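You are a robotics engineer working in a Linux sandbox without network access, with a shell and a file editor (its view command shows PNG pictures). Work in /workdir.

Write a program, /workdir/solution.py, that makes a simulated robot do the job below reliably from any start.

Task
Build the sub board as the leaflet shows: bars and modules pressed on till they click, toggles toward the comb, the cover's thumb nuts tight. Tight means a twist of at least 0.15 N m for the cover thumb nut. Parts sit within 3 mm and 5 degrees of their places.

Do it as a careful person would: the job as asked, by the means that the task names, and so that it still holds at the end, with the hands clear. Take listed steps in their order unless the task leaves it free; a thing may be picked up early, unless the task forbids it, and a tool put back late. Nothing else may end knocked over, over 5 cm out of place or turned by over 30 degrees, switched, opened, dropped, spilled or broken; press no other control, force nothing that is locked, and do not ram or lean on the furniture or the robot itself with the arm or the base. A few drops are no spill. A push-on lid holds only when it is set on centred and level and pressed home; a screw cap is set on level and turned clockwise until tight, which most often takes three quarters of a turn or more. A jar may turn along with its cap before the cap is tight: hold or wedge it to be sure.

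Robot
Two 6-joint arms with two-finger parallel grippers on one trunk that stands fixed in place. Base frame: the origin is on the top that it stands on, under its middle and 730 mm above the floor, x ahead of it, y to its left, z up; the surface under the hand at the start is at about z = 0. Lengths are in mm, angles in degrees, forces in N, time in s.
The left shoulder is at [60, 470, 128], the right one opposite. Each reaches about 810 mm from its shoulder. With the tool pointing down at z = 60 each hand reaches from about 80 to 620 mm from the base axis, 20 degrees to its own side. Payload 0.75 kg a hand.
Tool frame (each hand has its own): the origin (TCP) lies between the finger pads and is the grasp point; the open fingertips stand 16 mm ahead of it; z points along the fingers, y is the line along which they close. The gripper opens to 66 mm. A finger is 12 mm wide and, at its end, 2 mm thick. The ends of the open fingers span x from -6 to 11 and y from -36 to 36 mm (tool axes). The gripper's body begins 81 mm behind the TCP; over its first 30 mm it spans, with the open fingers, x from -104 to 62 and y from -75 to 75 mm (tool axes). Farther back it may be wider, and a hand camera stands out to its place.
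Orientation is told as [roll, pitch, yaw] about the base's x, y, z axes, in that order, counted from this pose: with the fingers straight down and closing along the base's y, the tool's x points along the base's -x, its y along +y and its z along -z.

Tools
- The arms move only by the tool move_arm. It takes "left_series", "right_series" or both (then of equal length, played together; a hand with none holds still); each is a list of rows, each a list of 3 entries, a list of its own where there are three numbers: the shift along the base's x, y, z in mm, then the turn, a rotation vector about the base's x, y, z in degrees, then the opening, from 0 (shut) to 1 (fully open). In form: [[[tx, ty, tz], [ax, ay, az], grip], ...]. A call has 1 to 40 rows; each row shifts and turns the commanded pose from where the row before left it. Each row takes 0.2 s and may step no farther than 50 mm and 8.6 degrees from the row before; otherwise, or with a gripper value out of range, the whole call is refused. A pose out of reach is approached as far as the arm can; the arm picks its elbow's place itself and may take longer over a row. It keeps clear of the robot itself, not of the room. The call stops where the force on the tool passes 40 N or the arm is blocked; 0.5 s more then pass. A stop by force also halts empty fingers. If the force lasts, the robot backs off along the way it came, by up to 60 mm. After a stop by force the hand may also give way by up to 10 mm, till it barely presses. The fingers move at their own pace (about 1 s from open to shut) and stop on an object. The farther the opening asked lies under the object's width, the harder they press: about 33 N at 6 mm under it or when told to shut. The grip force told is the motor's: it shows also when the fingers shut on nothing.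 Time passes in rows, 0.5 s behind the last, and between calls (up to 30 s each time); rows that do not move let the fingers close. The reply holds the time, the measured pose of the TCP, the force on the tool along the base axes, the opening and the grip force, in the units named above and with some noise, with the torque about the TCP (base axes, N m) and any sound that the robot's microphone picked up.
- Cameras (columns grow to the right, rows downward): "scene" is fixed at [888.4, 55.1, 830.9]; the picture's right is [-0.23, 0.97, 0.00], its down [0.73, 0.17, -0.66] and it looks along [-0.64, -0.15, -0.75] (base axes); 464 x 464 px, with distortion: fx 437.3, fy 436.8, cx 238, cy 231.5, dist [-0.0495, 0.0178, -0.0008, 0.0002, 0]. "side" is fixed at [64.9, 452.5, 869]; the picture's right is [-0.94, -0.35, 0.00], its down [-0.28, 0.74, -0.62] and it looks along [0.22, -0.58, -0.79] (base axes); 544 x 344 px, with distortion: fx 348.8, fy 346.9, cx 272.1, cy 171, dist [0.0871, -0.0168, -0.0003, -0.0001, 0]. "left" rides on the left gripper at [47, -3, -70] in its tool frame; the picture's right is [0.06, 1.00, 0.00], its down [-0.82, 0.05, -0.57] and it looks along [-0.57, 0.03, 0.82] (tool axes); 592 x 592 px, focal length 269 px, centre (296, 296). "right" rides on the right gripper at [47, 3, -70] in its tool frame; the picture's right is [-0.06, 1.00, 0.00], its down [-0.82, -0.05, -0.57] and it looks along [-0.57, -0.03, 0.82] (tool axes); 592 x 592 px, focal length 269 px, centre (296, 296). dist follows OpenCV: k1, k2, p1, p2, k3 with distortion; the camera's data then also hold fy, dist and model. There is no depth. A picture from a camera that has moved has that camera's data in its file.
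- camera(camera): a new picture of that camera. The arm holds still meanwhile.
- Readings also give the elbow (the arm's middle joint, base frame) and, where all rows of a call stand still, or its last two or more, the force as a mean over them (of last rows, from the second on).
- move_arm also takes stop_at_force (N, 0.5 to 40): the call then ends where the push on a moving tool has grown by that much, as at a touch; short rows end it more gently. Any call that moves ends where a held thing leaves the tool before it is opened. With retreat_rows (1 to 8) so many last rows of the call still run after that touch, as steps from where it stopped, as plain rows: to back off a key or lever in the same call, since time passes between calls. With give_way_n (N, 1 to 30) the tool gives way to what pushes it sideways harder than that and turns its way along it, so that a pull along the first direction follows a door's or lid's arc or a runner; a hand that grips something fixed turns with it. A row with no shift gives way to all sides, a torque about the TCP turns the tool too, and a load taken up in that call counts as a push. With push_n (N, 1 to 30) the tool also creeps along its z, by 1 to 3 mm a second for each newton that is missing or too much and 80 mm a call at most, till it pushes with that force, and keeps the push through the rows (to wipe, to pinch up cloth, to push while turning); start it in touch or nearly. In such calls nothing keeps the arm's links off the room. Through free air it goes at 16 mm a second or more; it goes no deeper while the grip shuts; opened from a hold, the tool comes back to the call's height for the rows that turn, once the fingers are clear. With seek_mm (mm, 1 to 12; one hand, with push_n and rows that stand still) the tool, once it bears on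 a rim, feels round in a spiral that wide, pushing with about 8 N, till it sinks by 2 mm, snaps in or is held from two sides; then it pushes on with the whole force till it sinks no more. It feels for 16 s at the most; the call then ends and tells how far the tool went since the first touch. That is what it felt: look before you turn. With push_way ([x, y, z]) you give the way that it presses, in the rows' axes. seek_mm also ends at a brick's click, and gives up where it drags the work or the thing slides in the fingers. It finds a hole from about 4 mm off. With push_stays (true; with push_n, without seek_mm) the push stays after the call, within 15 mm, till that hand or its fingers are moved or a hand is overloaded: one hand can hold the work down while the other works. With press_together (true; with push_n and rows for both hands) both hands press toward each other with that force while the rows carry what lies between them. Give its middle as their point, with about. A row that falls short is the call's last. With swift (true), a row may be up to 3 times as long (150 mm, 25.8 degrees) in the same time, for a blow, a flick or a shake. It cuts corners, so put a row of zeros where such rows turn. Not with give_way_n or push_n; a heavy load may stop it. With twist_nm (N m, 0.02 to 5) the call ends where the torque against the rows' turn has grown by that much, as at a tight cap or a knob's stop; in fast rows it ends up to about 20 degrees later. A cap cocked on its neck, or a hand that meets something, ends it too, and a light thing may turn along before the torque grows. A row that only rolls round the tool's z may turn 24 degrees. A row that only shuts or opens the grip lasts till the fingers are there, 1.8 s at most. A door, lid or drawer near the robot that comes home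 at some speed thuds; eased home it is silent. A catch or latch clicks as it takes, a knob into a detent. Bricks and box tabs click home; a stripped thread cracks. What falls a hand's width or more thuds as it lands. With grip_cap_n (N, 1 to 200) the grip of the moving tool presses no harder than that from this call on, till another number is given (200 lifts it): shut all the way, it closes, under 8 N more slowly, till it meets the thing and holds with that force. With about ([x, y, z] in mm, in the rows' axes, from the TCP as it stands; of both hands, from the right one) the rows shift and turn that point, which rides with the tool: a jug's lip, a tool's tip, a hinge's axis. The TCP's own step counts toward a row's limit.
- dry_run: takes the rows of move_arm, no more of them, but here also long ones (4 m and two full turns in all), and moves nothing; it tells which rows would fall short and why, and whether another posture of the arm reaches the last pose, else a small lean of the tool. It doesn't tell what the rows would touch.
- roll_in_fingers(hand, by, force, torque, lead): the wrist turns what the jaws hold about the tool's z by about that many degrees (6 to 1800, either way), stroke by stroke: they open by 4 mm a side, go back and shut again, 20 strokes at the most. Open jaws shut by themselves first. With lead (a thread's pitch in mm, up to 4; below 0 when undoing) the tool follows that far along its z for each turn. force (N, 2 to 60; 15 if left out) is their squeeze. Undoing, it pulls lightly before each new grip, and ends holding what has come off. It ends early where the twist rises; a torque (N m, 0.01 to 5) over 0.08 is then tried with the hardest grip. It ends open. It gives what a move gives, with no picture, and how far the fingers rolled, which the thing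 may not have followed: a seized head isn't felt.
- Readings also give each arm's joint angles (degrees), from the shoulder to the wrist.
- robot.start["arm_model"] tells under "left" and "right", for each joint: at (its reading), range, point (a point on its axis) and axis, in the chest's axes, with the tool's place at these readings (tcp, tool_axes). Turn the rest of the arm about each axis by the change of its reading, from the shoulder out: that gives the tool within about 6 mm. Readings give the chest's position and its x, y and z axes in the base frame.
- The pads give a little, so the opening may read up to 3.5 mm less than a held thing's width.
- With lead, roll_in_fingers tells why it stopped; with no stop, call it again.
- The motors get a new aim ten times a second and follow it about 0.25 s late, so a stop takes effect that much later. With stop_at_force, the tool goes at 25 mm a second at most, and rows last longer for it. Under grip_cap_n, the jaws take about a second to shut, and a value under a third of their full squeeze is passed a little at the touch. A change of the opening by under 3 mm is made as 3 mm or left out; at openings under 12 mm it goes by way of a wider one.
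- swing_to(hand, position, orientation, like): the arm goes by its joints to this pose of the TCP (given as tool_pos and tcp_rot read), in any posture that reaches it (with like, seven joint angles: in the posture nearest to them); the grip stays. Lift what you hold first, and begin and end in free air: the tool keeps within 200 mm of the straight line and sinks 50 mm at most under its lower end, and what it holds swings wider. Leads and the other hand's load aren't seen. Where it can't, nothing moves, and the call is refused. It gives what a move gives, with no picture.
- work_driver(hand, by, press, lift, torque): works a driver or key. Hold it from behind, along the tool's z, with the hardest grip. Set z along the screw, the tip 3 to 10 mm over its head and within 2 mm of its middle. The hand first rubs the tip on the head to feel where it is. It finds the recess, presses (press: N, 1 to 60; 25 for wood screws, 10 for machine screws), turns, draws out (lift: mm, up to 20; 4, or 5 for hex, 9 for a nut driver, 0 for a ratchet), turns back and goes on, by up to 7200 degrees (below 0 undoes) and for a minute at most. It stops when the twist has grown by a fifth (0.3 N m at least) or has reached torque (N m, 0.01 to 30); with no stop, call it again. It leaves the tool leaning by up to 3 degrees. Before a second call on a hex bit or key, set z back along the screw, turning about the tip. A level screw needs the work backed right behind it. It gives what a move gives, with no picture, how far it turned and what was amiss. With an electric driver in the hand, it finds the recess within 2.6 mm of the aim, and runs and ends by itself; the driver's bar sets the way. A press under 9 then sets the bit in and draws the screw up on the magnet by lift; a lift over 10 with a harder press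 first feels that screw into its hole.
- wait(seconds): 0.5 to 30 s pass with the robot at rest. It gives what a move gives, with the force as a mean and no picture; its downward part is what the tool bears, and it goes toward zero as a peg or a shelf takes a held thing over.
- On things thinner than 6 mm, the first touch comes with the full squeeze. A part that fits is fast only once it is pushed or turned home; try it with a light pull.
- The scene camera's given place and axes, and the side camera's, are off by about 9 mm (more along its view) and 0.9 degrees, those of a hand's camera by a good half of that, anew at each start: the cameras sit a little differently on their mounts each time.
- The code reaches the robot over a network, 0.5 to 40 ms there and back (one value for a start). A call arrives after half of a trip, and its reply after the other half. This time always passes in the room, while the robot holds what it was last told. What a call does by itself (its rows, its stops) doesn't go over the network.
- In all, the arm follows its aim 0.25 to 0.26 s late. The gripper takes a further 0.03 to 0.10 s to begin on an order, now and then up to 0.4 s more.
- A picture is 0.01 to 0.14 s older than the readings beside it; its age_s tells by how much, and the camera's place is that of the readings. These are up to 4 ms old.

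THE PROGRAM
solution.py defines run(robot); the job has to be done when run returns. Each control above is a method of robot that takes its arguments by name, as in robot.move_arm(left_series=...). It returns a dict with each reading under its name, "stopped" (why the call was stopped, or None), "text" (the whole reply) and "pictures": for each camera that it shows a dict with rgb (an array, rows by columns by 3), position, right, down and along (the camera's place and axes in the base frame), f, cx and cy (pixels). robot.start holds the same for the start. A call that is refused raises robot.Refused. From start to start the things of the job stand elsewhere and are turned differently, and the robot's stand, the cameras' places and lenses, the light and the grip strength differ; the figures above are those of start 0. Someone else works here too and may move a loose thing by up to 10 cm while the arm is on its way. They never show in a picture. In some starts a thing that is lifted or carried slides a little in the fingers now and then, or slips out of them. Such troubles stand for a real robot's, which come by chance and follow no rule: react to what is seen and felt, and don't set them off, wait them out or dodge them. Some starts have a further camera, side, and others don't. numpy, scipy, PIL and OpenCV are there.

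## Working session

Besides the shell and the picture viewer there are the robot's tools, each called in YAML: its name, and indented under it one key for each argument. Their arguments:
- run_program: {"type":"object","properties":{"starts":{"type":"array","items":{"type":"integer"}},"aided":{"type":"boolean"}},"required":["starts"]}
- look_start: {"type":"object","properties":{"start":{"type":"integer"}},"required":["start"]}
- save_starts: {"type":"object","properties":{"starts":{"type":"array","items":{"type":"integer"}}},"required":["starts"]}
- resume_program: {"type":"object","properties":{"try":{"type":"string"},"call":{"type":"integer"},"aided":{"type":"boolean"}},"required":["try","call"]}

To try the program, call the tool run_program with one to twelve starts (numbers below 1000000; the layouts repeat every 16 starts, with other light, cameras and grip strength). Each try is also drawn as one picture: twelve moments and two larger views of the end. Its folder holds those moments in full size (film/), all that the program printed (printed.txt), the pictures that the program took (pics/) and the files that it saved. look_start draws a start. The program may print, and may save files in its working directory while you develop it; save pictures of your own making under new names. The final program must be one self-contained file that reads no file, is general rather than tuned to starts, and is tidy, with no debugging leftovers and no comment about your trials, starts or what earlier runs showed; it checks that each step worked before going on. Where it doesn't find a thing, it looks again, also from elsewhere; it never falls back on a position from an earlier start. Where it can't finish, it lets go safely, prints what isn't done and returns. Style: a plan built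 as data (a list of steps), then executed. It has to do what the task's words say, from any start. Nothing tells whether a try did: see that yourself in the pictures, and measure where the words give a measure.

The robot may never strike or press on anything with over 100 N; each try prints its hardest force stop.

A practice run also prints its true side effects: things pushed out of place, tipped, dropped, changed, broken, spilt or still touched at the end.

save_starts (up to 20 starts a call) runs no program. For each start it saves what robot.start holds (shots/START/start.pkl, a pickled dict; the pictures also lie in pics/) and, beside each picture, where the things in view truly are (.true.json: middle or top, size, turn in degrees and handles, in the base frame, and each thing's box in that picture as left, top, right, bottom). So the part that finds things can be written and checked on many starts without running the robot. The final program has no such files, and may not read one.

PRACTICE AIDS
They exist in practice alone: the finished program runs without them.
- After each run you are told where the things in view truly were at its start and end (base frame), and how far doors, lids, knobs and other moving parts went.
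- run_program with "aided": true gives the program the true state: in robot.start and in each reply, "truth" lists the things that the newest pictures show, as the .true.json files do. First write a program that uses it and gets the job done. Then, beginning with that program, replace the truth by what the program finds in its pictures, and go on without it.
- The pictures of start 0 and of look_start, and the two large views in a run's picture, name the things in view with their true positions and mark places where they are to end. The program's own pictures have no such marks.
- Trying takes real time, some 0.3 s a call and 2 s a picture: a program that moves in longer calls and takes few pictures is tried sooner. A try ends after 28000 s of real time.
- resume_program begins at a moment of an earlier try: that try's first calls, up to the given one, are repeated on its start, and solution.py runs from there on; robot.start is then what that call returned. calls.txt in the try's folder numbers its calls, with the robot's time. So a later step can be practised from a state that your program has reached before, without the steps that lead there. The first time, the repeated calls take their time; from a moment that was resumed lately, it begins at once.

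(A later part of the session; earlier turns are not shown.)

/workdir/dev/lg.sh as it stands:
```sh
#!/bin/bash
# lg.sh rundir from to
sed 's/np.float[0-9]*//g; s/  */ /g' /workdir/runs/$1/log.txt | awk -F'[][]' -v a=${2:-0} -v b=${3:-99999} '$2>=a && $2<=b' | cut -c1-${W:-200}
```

```bash
cd /workdir/dev; W=230 ./lg.sh 017_start3 | grep -v 'examine\|in hand c' | head -150
```

```text
[21] LEG sub board cover right (-46, 0, 49.5) True [288. -93. 47.5] 0.11
[28] descent [ 0.3 0.22 -0.3 -0.14 -0.15 -0.08] [1.5 0.4 3.3]
[29] grip 11.50 10 [ 0.39 0.44 0.74 -0.15 -0.34 0.1 ] [-0.04 -0.23 -1.03 0.01 0.19 -0.18]
[31] in hand sub board cover 0.49 189.20 [-0.27 -0.39 -0.11 0.75 -0.42 0.01] [0.07 0.25 0.09 0.1 0.11 0.1 ]
[33] in hand sub board cover 0.53 191.40 [-0.83 -0.13 -0.01 -0. 0.29 -0.17] [0.06 0.19 0.09 0.09 0.1 0.1 ]
[35] in hand sub board cover 0.56 192.40 [ 0.05 0.08 0.08 -0.12 0.02 0.08] [0.06 0.19 0.08 0.08 0.09 0.09]
[36] lined up 1 [ 0.09 -0.3 -1.92 -0.21 0.02 0.07]
[37] sunk [ 0.34 -1.03 -5.51 -0.04 -0.02 -0. ] [0.6 0.7 2.3]
[38] lowered [-0.7 -0.37 0.48 -0.07 0.06 0.18] [0.4 2.3 4.4]
[39] bear [-0.75 -0.46 0.93 -0.07 0.06 0.18] [ 1.9 4. 11.6] [-0.02 -0.33 0.53 0.05 -0.32 0.01] False
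[40] in hand sub board cover 0.55 190.40 [ 0. -0.22 -0.12 0.34 -0.27 0.22] [0.06 0.19 0.09 0.09 0.11 0.09]
[40] by vision [ 0.89 0.49 -0.73 0.32 -0.52 -0.41]
[45] RESULT sub board cover 0.67 [-0.11 -0.16 0.29 -0.53 0.14 -0.55] [([288.0, -93.0, 75.0], -90.0, 0)]
[45] CHECKPOINT sub board cover
[45] [([288, -93, 75], -90, 0, [47, 102]), ([130, -340, 9], 16, 0, [0, 17])]
[45] LEG cover thumb nut 0 right (0, 0, 10.5) True [222. 7. 90.] 0.03
[52] descent [-0.04 0.83 0.75 -0.11 0.01 0.24] [1.2 0.4 4.1]
[53] grip 24.00 25 [ 0.26 0.71 1.15 -0.12 0.01 0.23] [-0.3 0.11 -0.4 0.01 -0. 0.01]
[66] lined up 6 [-0.33 0.23 1.77 0.13 -0.1 0.1 ]
[67] sunk [ 0.26 0.47 -3.78 0.18 -0.03 -0.12] [ 2.5 7. 11.2]
[68] lowered [ 0.2 0.39 -3.66 -0.25 0.21 -0.2 ] [ 1.6 7.1 13.5]
[69] by vision [-0.69 0. 3.88 2.22 3.28 0.16]
[70] spin 0 118.64 0.83 -0.00 [-1.7 -4.4 5.3] [ 0.12 0.26 -0.28] [([288, -93, 75], -90, 0, [47, 102]), ([130, -340, 9], 16, 0, [0, 17])] False
[71] spin 0 134.60 0.87 -0.06 [-1.2 -4.1 5.7] [ 0.46 0.46 -0.66] [([288, -93, 75], -90, 0, [47, 102]), ([130, -340, 9], 16, 0, [0, 17])] False
[72] spin 0 150.70 0.77 -0.08 [-2.1 -7.4 4.1] [ 0.71 0.53 -0.82] [([288, -93, 75], -90, 0, [47, 102]), ([130, -340, 9], 16, 0, [0, 17])] False
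[74] back 0.01
[75] regrip 22.60 [ 2.87 1.11 -6.58]
[76] spin 1 -134.39 0.78 -0.03 [4. 6.8 3.5] [ 3.22 0.73 -6.7 ] [([289, -95, 75], -90, 0, [47, 102]), ([130, -340, 9], 16, 0, [0, 17])] False
[77] spin 1 -118.09 0.48 -0.02 [2. 3.3 2.9] [ 3.44 0.1 -6.76] [([289, -95, 75], -90, 0, [47, 102]), ([130, -340, 9], 16, 0, [0, 17])] False
[78] spin 1 -102.44 0.83 -0.09 [ 0.3 -2.1 -0.3] [ 3.43 -0.75 -6.87] [([289, -95, 75], -90, 0, [47, 102]), ([130, -340, 9], 16, 0, [0, 17])] False
[79] spin 1 -86.12 0.51 -0.05 [-0.4 -4.4 0.4] [ 3.39 -1.37 -6.96] [([289, -95, 75], -90, 0, [47, 102]), ([130, -340, 9], 16, 0, [0, 17])] False
[80] spin 1 -70.54 0.92 -0.07 [3.4 6.2 7.1] [ 3.11 -1.89 -7. ] [([289, -95, 75], -90, 0, [47, 102]), ([130, -340, 9], 16, 0, [0, 17])] False
[81] spin 1 -54.49 0.87 -0.04 [2.1 2. 6.7] [ 2.61 -2.36 -7.21] [([289, -95, 75], -90, 0, [47, 102]), ([130, -340, 9], 16, 0, [0, 17])] False
[82] spin 1 -38.52 0.90 -0.06 [-1.1 -4.7 1.7] [ 2.11 -2.93 -7.48] [([289, -94, 75], -90, 0, [47, 102]), ([130, -340, 9], 16, 0, [0, 17])] False
[83] spin 1 -22.90 1.29 -0.09 [-0.4 -4.5 3.2] [ 1.48 -2.94 -7.43] [([288, -93, 75], -90, 0, [47, 103]), ([130, -340, 9], 16, 0, [0, 17])] False
[84] spin 1 -6.81 1.19 -0.11 [ 0.5 -3.2 3.2] [ 0.66 -2.73 -7.21] [([288, -93, 75], -90, 0, [47, 103]), ([130, -340, 9], 16, 0, [0, 17])] False
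[85] spin 1 8.75 1.64 -0.15 [ 1.5 -0.8 5.6] [-0.13 -2.76 -7.03] [([288, -93, 75], -90, 0, [47, 103]), ([130, -340, 9], 16, 0, [0, 17])] False
[86] spin 1 25.07 1.31 -0.12 [-2.7 -7. 0.9] [-0.72 -2.35 -6.86] [([288, -93, 75], -90, 0, [47, 102]), ([130, -340, 9], 16, 0, [0, 17])] False
[87] spin 1 40.30 2.09 -0.19 [-0.9 -4.2 0.3] [-1.28 -1.73 -7.08] [([288, -93, 76], -91, 1, [47, 104]), ([130, -340, 9], 16, 0, [0, 17])] False
[88] spin 1 56.54 1.85 -0.20 [-1.6 -3.7 -0.6] [-1.51 -0.88 -6.98] [([288, -93, 75], -91, 0, [47, 103]), ([130, -340, 9], 16, 0, [0, 17])] False
[89] spin 1 72.68 1.71 -0.10 [0. 2.4 4.3] [-1.61 -0.22 -6.86] [([288, -93, 75], -91, 0, [47, 102]), ([130, -340, 9], 16, 0, [0, 17])] False
[90] spin 1 89.24 1.15 -0.08 [3.3 9.4 8.6] [-1.29 0.54 -7.2 ] [([288, -93, 75], -91, 0, [47, 102]), ([130, -340, 9], 16, 0, [0, 17])] False
[91] spin 1 105.20 1.18 -0.08 [ 0. -2.5 0.1] [-1.12 0.93 -7.42] [([288, -93, 75], -91, 0, [47, 102]), ([130, -340, 9], 16, 0, [0, 17])] False
[92] spin 1 120.74 1.65 -0.14 [0.4 2.4 0.3] [-0.83 1.32 -7.38] [([288, -93, 75], -91, 0, [47, 103]), ([130, -340, 9], 16, 0, [0, 17])] False
[93] spin 1 136.59 1.80 -0.17 [1.1 2.4 1.1] [-0.13 1.77 -6.87] [([288, -93, 75], -91, 0, [47, 103]), ([130, -340, 9], 16, 0, [0, 17])] False
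[94] spin 1 152.68 1.71 -0.18 [2.4 5.6 0.7] [ 0.4 1.88 -6.75] [([288, -93, 75], -91, 0, [47, 103]), ([130, -340, 9], 16, 0, [0, 17])] False
[96] back 0.10
[97] regrip 23.80 [ 2.2 0.46 -6. ]
[98] spin 2 -135.00 0.90 -0.05 [1.3 2.9 4. ] [ 2.34 0.14 -6.08] [([289, -94, 75], -89, 0, [47, 102]), ([130, -340, 9], 16, 0, [0, 17])] False
[99] spin 2 -119.03 0.93 -0.04 [-0.1 -2. 0.5] [ 2.35 -0.2 -6.19] [([289, -94, 75], -89, 0, [47, 102]), ([130, -340, 9], 16, 0, [0, 17])] False
[100] spin 2 -102.92 0.81 -0.04 [ 0. -0.6 1.5] [ 2.44 -0.73 -6.36] [([289, -94, 75], -89, 0, [47, 102]), ([130, -340, 9], 16, 0, [0, 17])] False
[101] spin 2 -87.12 1.01 -0.06 [1.3 2.6 3.1] [ 2.28 -1.05 -6.57] [([289, -94, 75], -89, 0, [47, 102]), ([130, -340, 9], 16, 0, [0, 17])] False
[102] spin 2 -71.21 1.10 -0.09 [ 0.8 -0.9 0.1] [ 2.09 -1.26 -6.69] [([289, -94, 75], -89, 0, [47, 102]), ([130, -340, 9], 16, 0, [0, 17])] False
[103] spin 2 -55.15 1.05 -0.03 [-1.8 -5.7 -0.5] [ 1.68 -1.57 -6.97] [([289, -94, 75], -89, 0, [47, 102]), ([130, -340, 9], 16, 0, [0, 17])] False
[104] spin 2 -38.99 0.89 -0.05 [2.1 3.6 4.2] [ 1.25 -1.41 -7.38] [([289, -94, 75], -89, 0, [47, 102]), ([130, -340, 9], 16, 0, [0, 17])] False
[105] spin 2 -23.34 1.23 -0.12 [-0.4 -1.9 3.7] [ 1.02 -1.43 -7.34] [([288, -93, 75], -90, 0, [47, 103]), ([130, -340, 9], 16, 0, [0, 17])] False
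[106] spin 2 -7.48 1.38 -0.09 [1.6 3.4 5. ] [ 0.71 -1.48 -7.24] [([287, -92, 75], -90, 0, [47, 103]), ([130, -340, 9], 16, 0, [0, 17])] False
[107] spin 2 8.30 1.59 -0.16 [ 0.3 -1.2 4.4] [-0.34 -2.54 -6.9 ] [([287, -92, 75], -90, 0, [47, 103]), ([130, -340, 9], 16, 0, [0, 17])] False
[108] spin 2 24.68 1.21 -0.12 [-0.9 -4.6 1.8] [-0.93 -2.15 -6.86] [([287, -92, 75], -90, 0, [47, 102]), ([130, -340, 9], 16, 0, [0, 17])] False
[109] spin 2 40.17 1.73 -0.15 [-0.8 -5.6 0.4] [-1.2 -1.34 -7.01] [([287, -92, 75], -90, 0, [47, 104]), ([130, -340, 9], 16, 0, [0, 17])] False
[110] spin 2 56.27 1.62 -0.16 [ -3.9 -12.3 0. ] [-2.02 -0.79 -7.09] [([287, -92, 75], -90, 0, [47, 103]), ([130, -340, 9], 16, 0, [0, 17])] False
[111] spin 2 72.11 1.79 -0.16 [-1.3 -2. 0.3] [-2.61 -0.06 -6.93] [([287, -92, 75], -90, 0, [47, 102]), ([130, -340, 9], 16, 0, [0, 17])] False
[112] spin 2 88.76 1.14 -0.07 [1.4 4.9 3.9] [-2.19 0.91 -6.78] [([288, -93, 75], -91, 0, [47, 102]), ([130, -340, 9], 16, 0, [0, 17])] False
[113] spin 2 104.56 1.33 -0.10 [1.4 4.6 0. ] [-1.73 1.57 -6.79] [([287, -93, 75], -91, 0, [47, 102]), ([130, -340, 9], 16, 0, [0, 17])] False
[114] spin 2 120.48 1.42 -0.09 [1.3 4.7 0.1] [-1.04 2.13 -6.91] [([287, -93, 75], -91, 0, [47, 102]), ([130, -340, 9], 16, 0, [0, 17])] False
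[115] spin 2 136.10 1.80 -0.12 [2.5 8.6 2.3] [-0.44 2.39 -6.85] [([288, -93, 75], -91, 0, [47, 103]), ([130, -340, 9], 16, 0, [0, 17])] False
[116] spin 2 152.40 1.50 -0.09 [3.1 9.9 5. ] [ 0.48 2.49 -6.65] [([288, -93, 75], -91, 0, [47, 102]), ([130, -340, 9], 16, 0, [0, 17])] False
[118] back 0.08
[119] regrip 24.00 [ 2.59 0.65 -6.31]
[120] spin 3 -134.50 1.01 -0.02 [2.9 6.9 5.4] [ 2.84 0.21 -6.42] [([289, -95, 75], -90, 0, [47, 102]), ([130, -340, 9], 16, 0, [0, 17])] False
[121] spin 3 -118.59 1.10 -0.06 [0.2 0.2 1.6] [ 3.06 -0.21 -6.38] [([289, -95, 75], -90, 0, [47, 102]), ([130, -340, 9], 16, 0, [0, 17])] False
[122] spin 3 -102.73 1.24 -0.07 [-0.6 -1.7 1.9] [ 3.04 -0.86 -6.4 ] [([289, -95, 75], -90, 0, [47, 102]), ([130, -340, 9], 16, 0, [0, 17])] False
[123] spin 3 -86.81 1.32 -0.02 [ 0.6 -1.5 2.3] [ 2.89 -1.48 -6.78] [([289, -95, 75], -90, 0, [47, 102]), ([130, -340, 9], 16, 0, [0, 17])] False
[124] spin 3 -70.39 0.89 -0.04 [0.3 0.1 3.7] [ 2.61 -1.88 -7. ] [([289, -95, 75], -90, 0, [47, 102]), ([130, -340, 9], 16, 0, [0, 17])] False
[125] spin 3 -54.98 1.48 -0.04 [0.9 0.4 4.1] [ 2.21 -2.27 -7.33] [([289, -95, 75], -90, 0, [47, 102]), ([130, -340, 9], 16, 0, [0, 17])] False
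[126] spin 3 -38.94 1.45 -0.07 [-0.8 -4.4 1.6] [ 1.69 -2.41 -7.36] [([289, -94, 75], -90, 0, [47, 102]), ([130, -340, 9], 16, 0, [0, 17])] False
[127] spin 3 -22.82 1.33 -0.10 [-1.6 -4.6 0.8] [ 0.97 -2.33 -7.24] [([288, -93, 75], -90, 0, [47, 103]), ([130, -340, 9], 16, 0, [0, 17])] False
[128] spin 3 -7.07 1.57 -0.11 [-2.3 -7.9 0.3] [ 0.45 -2.42 -7.11] [([288, -93, 75], -90, 0, [47, 103]), ([130, -340, 9], 16, 0, [0, 17])] False
[129] spin 3 8.26 2.25 -0.12 [-1.7 -7.7 1.7] [-0.3 -3.27 -7.13] [([288, -93, 75], -91, 0, [47, 102]), ([130, -340, 9], 16, 0, [0, 17])] False
[130] spin 3 25.16 1.34 -0.05 [ 0.4 -0.2 4.5] [-1.6 -2.55 -6.87] [([288, -92, 75], -91, 0, [47, 102]), ([130, -340, 9], 16, 0, [0, 17])] False
[131] spin 3 40.09 2.42 -0.21 [0.2 0.6 5.6] [-2.36 -1.94 -7.2 ] [([288, -92, 76], -91, 1, [47, 104]), ([130, -340, 9], 16, 0, [0, 17])] False
[132] spin 3 55.73 2.77 -0.25 [-3. -8.3 -0.1] [-2.61 -0.89 -7. ] [([288, -92, 76], -91, 1, [47, 104]), ([130, -340, 9], 16, 0, [0, 17])] False
[133] spin 3 72.02 2.49 -0.20 [0. 1. 0.4] [-3.03 0.37 -7.1 ] [([288, -92, 75], -91, 0, [47, 102]), ([130, -340, 9], 16, 0, [0, 17])] False
[134] spin 3 88.88 1.63 -0.04 [1.4 7.2 4. ] [-3.21 1.42 -6.88] [([288, -92, 75], -91, 0, [47, 102]), ([130, -340, 9], 16, 0, [0, 17])] False
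[135] spin 3 104.90 1.60 -0.09 [-1.1 -0.9 -0.8] [-3.23 1.63 -6.98] [([287, -93, 75], -91, 0, [47, 103]), ([130, -340, 9], 16, 0, [0, 17])] False
[136] spin 3 119.75 2.75 -0.23 [ 0.4 -1.4 -0.3] [-2.37 2.6 -7.17] [([287, -93, 75], -91, 0, [47, 103]), ([130, -340, 9], 16, 0, [0, 17])] False
[137] spin 3 136.06 2.44 -0.18 [2.8 8.8 2.8] [-1.28 3.25 -7.16] [([287, -93, 76], -91, 1, [47, 105]), ([130, -340, 9], 16, 0, [0, 17])] False
[138] spin 3 152.18 2.33 -0.19 [1.9 5.8 1.2] [-0.26 3.26 -6.83] [([287, -93, 75], -91, 0, [47, 103]), ([130, -340, 9], 16, 0, [0, 17])] False
[140] back 0.11
[141] regrip 23.50 [ 2.79 0.75 -6.21]
[142] spin 4 -134.71 1.06 -0.03 [1. 0. 3.] [ 3.33 0.33 -6.18] [([288, -94, 75], -90, 0, [47, 102]), ([130, -340, 9], 16, 0, [0, 17])] False
[143] spin 4 -119.00 1.35 -0.02 [3.3 6.3 7.1] [ 3.85 -0.21 -6.29] [([288, -94, 75], -90, 0, [47, 102]), ([130, -340, 9], 16, 0, [0, 17])] False
[144] spin 4 -103.01 1.36 -0.05 [1.8 1.9 5.7] [ 4.05 -1.24 -6.25] [([288, -94, 75], -90, 0, [47, 102]), ([130, -340, 9], 16, 0, [0, 17])] False
[145] spin 4 -86.88 1.23 -0.05 [ 0.3 -1.5 2.9] [ 3.91 -1.96 -6.04] [([288, -94, 75], -90, 0, [47, 102]), ([130, -340, 9], 16, 0, [0, 17])] False
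[146] spin 4 -71.14 1.49 -0.02 [0.6 0.7 5.2] [ 3.54 -2.56 -6.14] [([288, -94, 75], -90, 0, [47, 102]), ([130, -340, 9], 16, 0, [0, 17])] False
[147] spin 4 -54.72 1.07 -0.09 [0. 0.2 3.4] [ 2.63 -2.72 -6.35] [([288, -94, 75], -90, 0, [47, 102]), ([130, -340, 9], 16, 0, [0, 17])] False
[148] spin 4 -39.23 1.58 -0.03 [ 0.9 -1.2 7.2] [ 1.91 -2.8 -6.63] [([288, -94, 75], -90, 0, [47, 102]), ([130, -340, 9], 16, 0, [0, 17])] False
[149] spin 4 -23.25 1.60 -0.02 [-1.4 -5.4 0.7] [ 0.98 -2.63 -6.83] [([288, -94, 75], -90, 0, [47, 102]), ([130, -340, 9], 16, 0, [0, 17])] False
[150] spin 4 -7.16 1.51 -0.08 [ 0.5 -1.5 3. ] [ 0.35 -2.42 -7.11] [([288, -93, 75], -90, 0, [47, 103]), ([130, -340, 9], 16, 0, [0, 17])] False
[151] spin 4 8.46 1.89 -0.10 [-1.1 -5.1 1. ] [-0.45 -2.36 -7.05] [([287, -92, 75], -91, 0, [47, 103]), ([130, -340, 9], 16, 0, [0, 17])] False
[152] spin 4 24.61 1.74 -0.06 [-3.3 -8.7 0.3] [-1.04 -1.85 -6.86] [([287, -92, 75], -91, 0, [47, 102]), ([130, -340, 9], 16, 0, [0, 17])] False
[153] spin 4 40.01 2.34 -0.14 [-1.5 -4.8 -0.3] [-1.5 -1.24 -6.9 ] [([287, -92, 75], -91, 0, [47, 104]), ([130, -340, 9], 16, 0, [0, 17])] False
[154] spin 4 56.25 2.10 -0.13 [-1.2 -3.9 0.9] [-1.94 -0.39 -7.02] [([287, -92, 75], -91, 0, [47, 102]), ([130, -340, 9], 16, 0, [0, 17])] False
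[155] spin 4 72.35 2.00 -0.13 [-1.5 -5.7 -0.3] [-2.14 0.38 -6.87] [([287, -92, 75], -91, 0, [47, 102]), ([130, -340, 9], 16, 0, [0, 17])] False
[156] spin 4 88.75 1.60 -0.05 [-0.1 2.8 2.4] [-2.01 1.31 -6.78] [([287, -93, 75], -91, 0, [47, 102]), ([130, -340, 9], 16, 0, [0, 17])] False
[157] spin 4 104.70 1.65 -0.08 [-2.3 -6.9 -1.3] [-1.72 1.54 -6.84] [([287, -93, 75], -91, 0, [47, 103]), ([130, -340, 9], 16, 0, [0, 17])] False
[158] spin 4 120.36 1.99 -0.15 [1.1 2.9 0.5] [-1.13 1.91 -6.93] [([288, -93, 75], -91, 0, [47, 103]), ([130, -340, 9], 16, 0, [0, 17])] False
[159] spin 4 136.09 2.26 -0.12 [2.5 6.7 1.5] [-0.44 2.35 -6.94] [([287, -93, 75], -91, 0, [47, 103]), ([130, -340, 9], 16, 0, [0, 17])] False
[160] spin 4 151.95 2.40 -0.16 [2.4 5.8 0.8] [-0.02 2.55 -6.94] [([287, -93, 75], -91, 0, [47, 104]), ([130, -340, 9], 16, 0, [0, 17])] False
[162] back 0.06
[163] regrip 22.80 [ 3.07 1.25 -6.6 ]
[164] spin 5 -134.32 1.21 -0.03 [ 5.1 11.4 6.3] [ 3.51 0.73 -6.79] [([289, -95, 75], -90, 0, [47, 102]), ([130, -340, 9], 16, 0, [0, 17])] False
[165] spin 5 -118.46 1.35 -0.03 [2. 3.9 6. ] [ 3.93 0.19 -6.86] [([289, -95, 75], -90, 0, [47, 102]), ([130, -340, 9], 16, 0, [0, 17])] False
[166] spin 5 -102.28 1.17 -0.01 [0.8 1.2 1.8] [ 3.73 -0.75 -6.97] [([289, -95, 75], -90, 0, [47, 102]), ([130, -340, 9], 16, 0, [0, 17])] False
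[167] spin 5 -86.58 1.47 -0.03 [-1.7 -5.4 -0.1] [ 3.48 -1.48 -6.88] [([289, -95, 75], -90, 0, [47, 102]), ([130, -340, 9], 16, 0, [0, 17])] False
[168] spin 5 -70.65 1.54 -0.04 [0.8 1.2 3. ] [ 3.22 -2.09 -6.99] [([289, -95, 75], -90, 0, [47, 102]), ([130, -340, 9], 16, 0, [0, 17])] False
[169] spin 5 -54.49 1.38 -0.05 [ 0.5 -0.6 4.1] [ 2.62 -2.46 -7.11] [([289, -95, 75], -90, 0, [47, 102]), ([130, -340, 9], 16, 0, [0, 17])] False
[170] spin 5 -38.86 1.75 -0.05 [-1.1 -7.2 1.6] [ 2.01 -2.91 -7.14] [([289, -95, 75], -90, 0, [47, 102]), ([130, -340, 9], 16, 0, [0, 17])] False
[171] spin 5 -22.93 1.81 -0.10 [ -3.2 -10.2 -0.4] [ 1.09 -2.83 -7.12] [([289, -94, 75], -90, 0, [47, 103]), ([130, -340, 9], 16, 0, [0, 17])] False
[172] spin 5 -6.90 1.79 -0.11 [ 0.6 -0.2 6.6] [ 0.37 -2.85 -7.15] [([288, -93, 75], -91, 0, [47, 103]), ([130, -340, 9], 16, 0, [0, 17])] False
[173] spin 5 7.61 3.28 -0.33 [0.9 0.7 8.9] [-0.33 -2.45 -7.42] [([288, -93, 75], -91, 0, [47, 103]), ([130, -340, 9], 16, 0, [0, 17])] False
[174] spin 5 24.91 1.98 -0.12 [1.9 3. 9.5] [-0.93 -2.05 -7.26] [([288, -93, 75], -91, 0, [47, 102]), ([130, -340, 9], 16, 0, [0, 17])] False
[175] spin 5 40.71 2.17 -0.16 [ -3.9 -13.4 -0.5] [-1.39 -1.43 -7.29] [([288, -93, 75], -91, 1, [47, 104]), ([130, -340, 9], 16, 0, [0, 17])] False
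[176] spin 5 56.21 2.67 -0.16 [-0.4 -5.5 -0.2] [-1.61 -0.9 -6.91] [([288, -93, 75], -91, 0, [47, 103]), ([130, -340, 9], 16, 0, [0, 17])] False
[177] spin 5 72.57 2.32 -0.11 [-0.2 -1.1 2. ] [-1.83 0.26 -6.71] [([288, -93, 75], -91, 0, [47, 102]), ([130, -340, 9], 16, 0, [0, 17])] False
[178] spin 5 89.45 1.44 -0.04 [0.9 4.1 3.3] [-1.69 1.03 -6.86] [([288, -93, 75], -91, 0, [47, 102]), ([130, -340, 9], 16, 0, [0, 17])] False
[179] spin 5 105.10 1.79 -0.06 [1.3 4.6 3.8] [-1.43 1.61 -7.18] [([287, -93, 75], -91, 0, [47, 102]), ([130, -340, 9], 16, 0, [0, 17])] False
[180] spin 5 120.44 2.45 -0.13 [1.4 2. 1.5] [-1.03 1.91 -7.03] [([287, -93, 75], -91, 0, [47, 103]), ([130, -340, 9], 16, 0, [0, 17])] False
[181] spin 5 136.06 2.83 -0.23 [3.2 7.4 3. ] [-0.53 2.33 -6.97] [([287, -93, 76], -91, 1, [47, 105]), ([130, -340, 9], 16, 0, [0, 17])] False
[182] spin 5 152.17 2.72 -0.20 [4.5 8.9 5.7] [-0.41 2.44 -6.76] [([287, -93, 76], -91, 1, [47, 105]), ([130, -340, 9], 16, 0, [0, 17])] False
[184] back 0.08
[185] regrip 23.30 [ 3.34 1.74 -6.34]
[186] spin 6 -134.41 1.28 -0.05 [1.9 1.9 0.2] [ 3.89 1.15 -6.56] [([288, -94, 75], -90, 0, [47, 102]), ([130, -340, 9], 16, 0, [0, 17])] False
[187] spin 6 -118.53 1.40 -0.06 [2.1 5.7 3. ] [ 4.12 0.21 -6.93] [([288, -94, 75], -90, 0, [47, 102]), ([130, -340, 9], 16, 0, [0, 17])] False
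[188] spin 6 -102.75 1.62 -0.06 [0.8 0.4 1.4] [ 4.52 -0.71 -6.98] [([288, -94, 75], -90, 0, [47, 102]), ([130, -340, 9], 16, 0, [0, 17])] False
[189] spin 6 -86.38 1.25 -0.09 [ 0.8 -0.9 1.1] [ 4.39 -1.75 -7. ] [([288, -94, 75], -90, 0, [47, 102]), ([130, -340, 9], 16, 0, [0, 17])] False
[190] spin 6 -70.77 1.64 -0.02 [-0.3 -3.2 2. ] [ 4.13 -2.56 -7.21] [([288, -94, 75], -90, 0, [47, 102]), ([130, -340, 9], 16, 0, [0, 17])] False
[191] spin 6 -54.82 1.69 -0.08 [-0.4 -4.4 2.2] [ 3.54 -3.14 -7.34] [([288, -94, 75], -90, 0, [47, 102]), ([130, -340, 9], 16, 0, [0, 17])] False
[192] spin 6 -38.76 1.63 -0.05 [ -2.8 -11.1 0.4] [ 2.45 -3.6 -7.01] [([288, -94, 75], -90, 0, [47, 102]), ([130, -340, 9], 16, 0, [0, 17])] False
[193] spin 6 -23.10 1.97 -0.09 [ 0.5 -1.1 6.3] [ 1.53 -3.75 -7.12] [([288, -93, 75], -90, 0, [47, 103]), ([130, -340, 9], 16, 0, [0, 17])] False
[194] spin 6 -7.23 2.10 -0.09 [ 0.8 -1.5 5.7] [ 0.51 -3.61 -7.05] [([287, -92, 75], -90, 0, [47, 103]), ([130, -340, 9], 16, 0, [0, 17])] False
[195] spin 6 8.66 2.21 -0.17 [-2.5 -7.1 2.2] [-0.5 -3.27 -7.25] [([287, -92, 75], -90, 0, [47, 103]), ([130, -340, 9], 16, 0, [0, 17])] False
[196] spin 6 24.21 2.66 -0.18 [-0.2 -0.6 4.1] [-1.39 -2.47 -7.1 ] [([287, -92, 75], -90, 0, [47, 103]), ([130, -340, 9], 16, 0, [0, 17])] False
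[197] spin 6 40.46 2.41 -0.13 [1.6 2.3 7.4] [-2.07 -1.64 -7.02] [([287, -92, 76], -91, 1, [47, 104]), ([130, -340, 9], 16, 0, [0, 17])] False
[198] spin 6 55.86 3.01 -0.21 [-2.9 -6.6 0.6] [-2.51 -0.71 -6.76] [([287, -92, 75], -91, 0, [47, 103]), ([130, -340, 9], 16, 0, [0, 17])] False
[199] spin 6 72.00 2.87 -0.17 [-0.5 -0.2 0.5] [-3.03 0.22 -6.98] [([287, -92, 75], -91, 0, [47, 102]), ([130, -340, 9], 16, 0, [0, 17])] False
[200] spin 6 88.90 1.97 0.00 [0.9 5.8 3.1] [-2.92 1.6 -6.92] [([288, -92, 75], -91, 0, [47, 102]), ([130, -340, 9], 16, 0, [0, 17])] False
[201] spin 6 104.71 2.16 -0.07 [1.8 5.7 6.1] [-2.74 1.81 -7.11] [([287, -93, 75], -91, 0, [47, 102]), ([130, -340, 9], 16, 0, [0, 17])] False
[202] spin 6 120.02 2.85 -0.18 [ 0.9 2.3 -0.6] [-1.97 2.41 -7.04] [([287, -93, 75], -91, 0, [47, 103]), ([130, -340, 9], 16, 0, [0, 17])] False
[203] spin 6 135.06 3.81 -0.33 [3.2 8. 3.8] [-1.36 2.55 -6.94] [([287, -93, 77], -91, 1, [47, 106]), ([130, -340, 9], 16, 0, [0, 17])] False
```

```bash
cd /workdir/dev; ls; wc -l src/*; cat build.sh
```

```text
all5.sh
an3.py
an5.py
ba.py
base.py
build.sh
cal_010_start106.pkl
cal_010_start107.pkl
cams0.pkl
cams1.pkl
cams2.pkl
cams3.pkl
cams4.pkl
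cams5.pkl
cams6.pkl
debug.py
e1.py
e2.py
e3.py
e4.py
e5.py
ev.py
fing0.py
fing1.py
found0.pkl
found1.pkl
found10.pkl
found11.pkl
found12.pkl
found13.pkl
found14.pkl
found15.pkl
found2.pkl
found3.pkl
found4.pkl
found5.pkl
found6.pkl
found7.pkl
found8.pkl
found9.pkl
g1.py
hooks.py
k1.py
k2.py
k3.py
k4.py
k5.py
kin0.py
lg.sh
lib.py
m1.py
m2.py
m3.py
m4.py
m5.py
m6.py
m7.py
m8.py
m9.py
mkres.py
mont.py
o1.txt
o2.txt
old_geometry.py
old_vision.py
res.py
scene0.pkl
src
t1.py
t10.py
t11.py
t12.py
t13.py
t2.py
t3.py
t4.py
t5.py
t6.py
t7.py
t8.py
t9.py
tints.npy
u1.py
u2.py
u3.py
u4.py
u5.py
x1.py
x2.py
x3.py
x4.py
x5.py
x6.py
zoom.py
   256 src/10_geometry.py
   172 src/20_shapes.py
   263 src/30_vision.py
   269 src/35_search.py
   337 src/40_arm.py
   223 src/50_plan.py
   179 src/60_bench.py
   156 src/65_hands.py
   112 src/70_job.py
  1967 total
#!/bin/bash
# build.sh [experiment.py]: dev build with recorder; build.sh final: the plain program
cd /workdir/dev
join() { first=1; for f in "$@"; do [ $first = 1 ] || printf '\n\n'; first=0; cat $f; done; }
if [ "$1" = final ]; then join src/*.py > ../solution.py
else (join src/*.py; echo; echo "main = globals().get('run')"; cat debug.py; [ -f hooks.py ] && cat hooks.py; [ -n "$1" ] && cat "$@") > ../solution.py; fi
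cd ..; python3 -c "import solution" && wc -l solution.py
```

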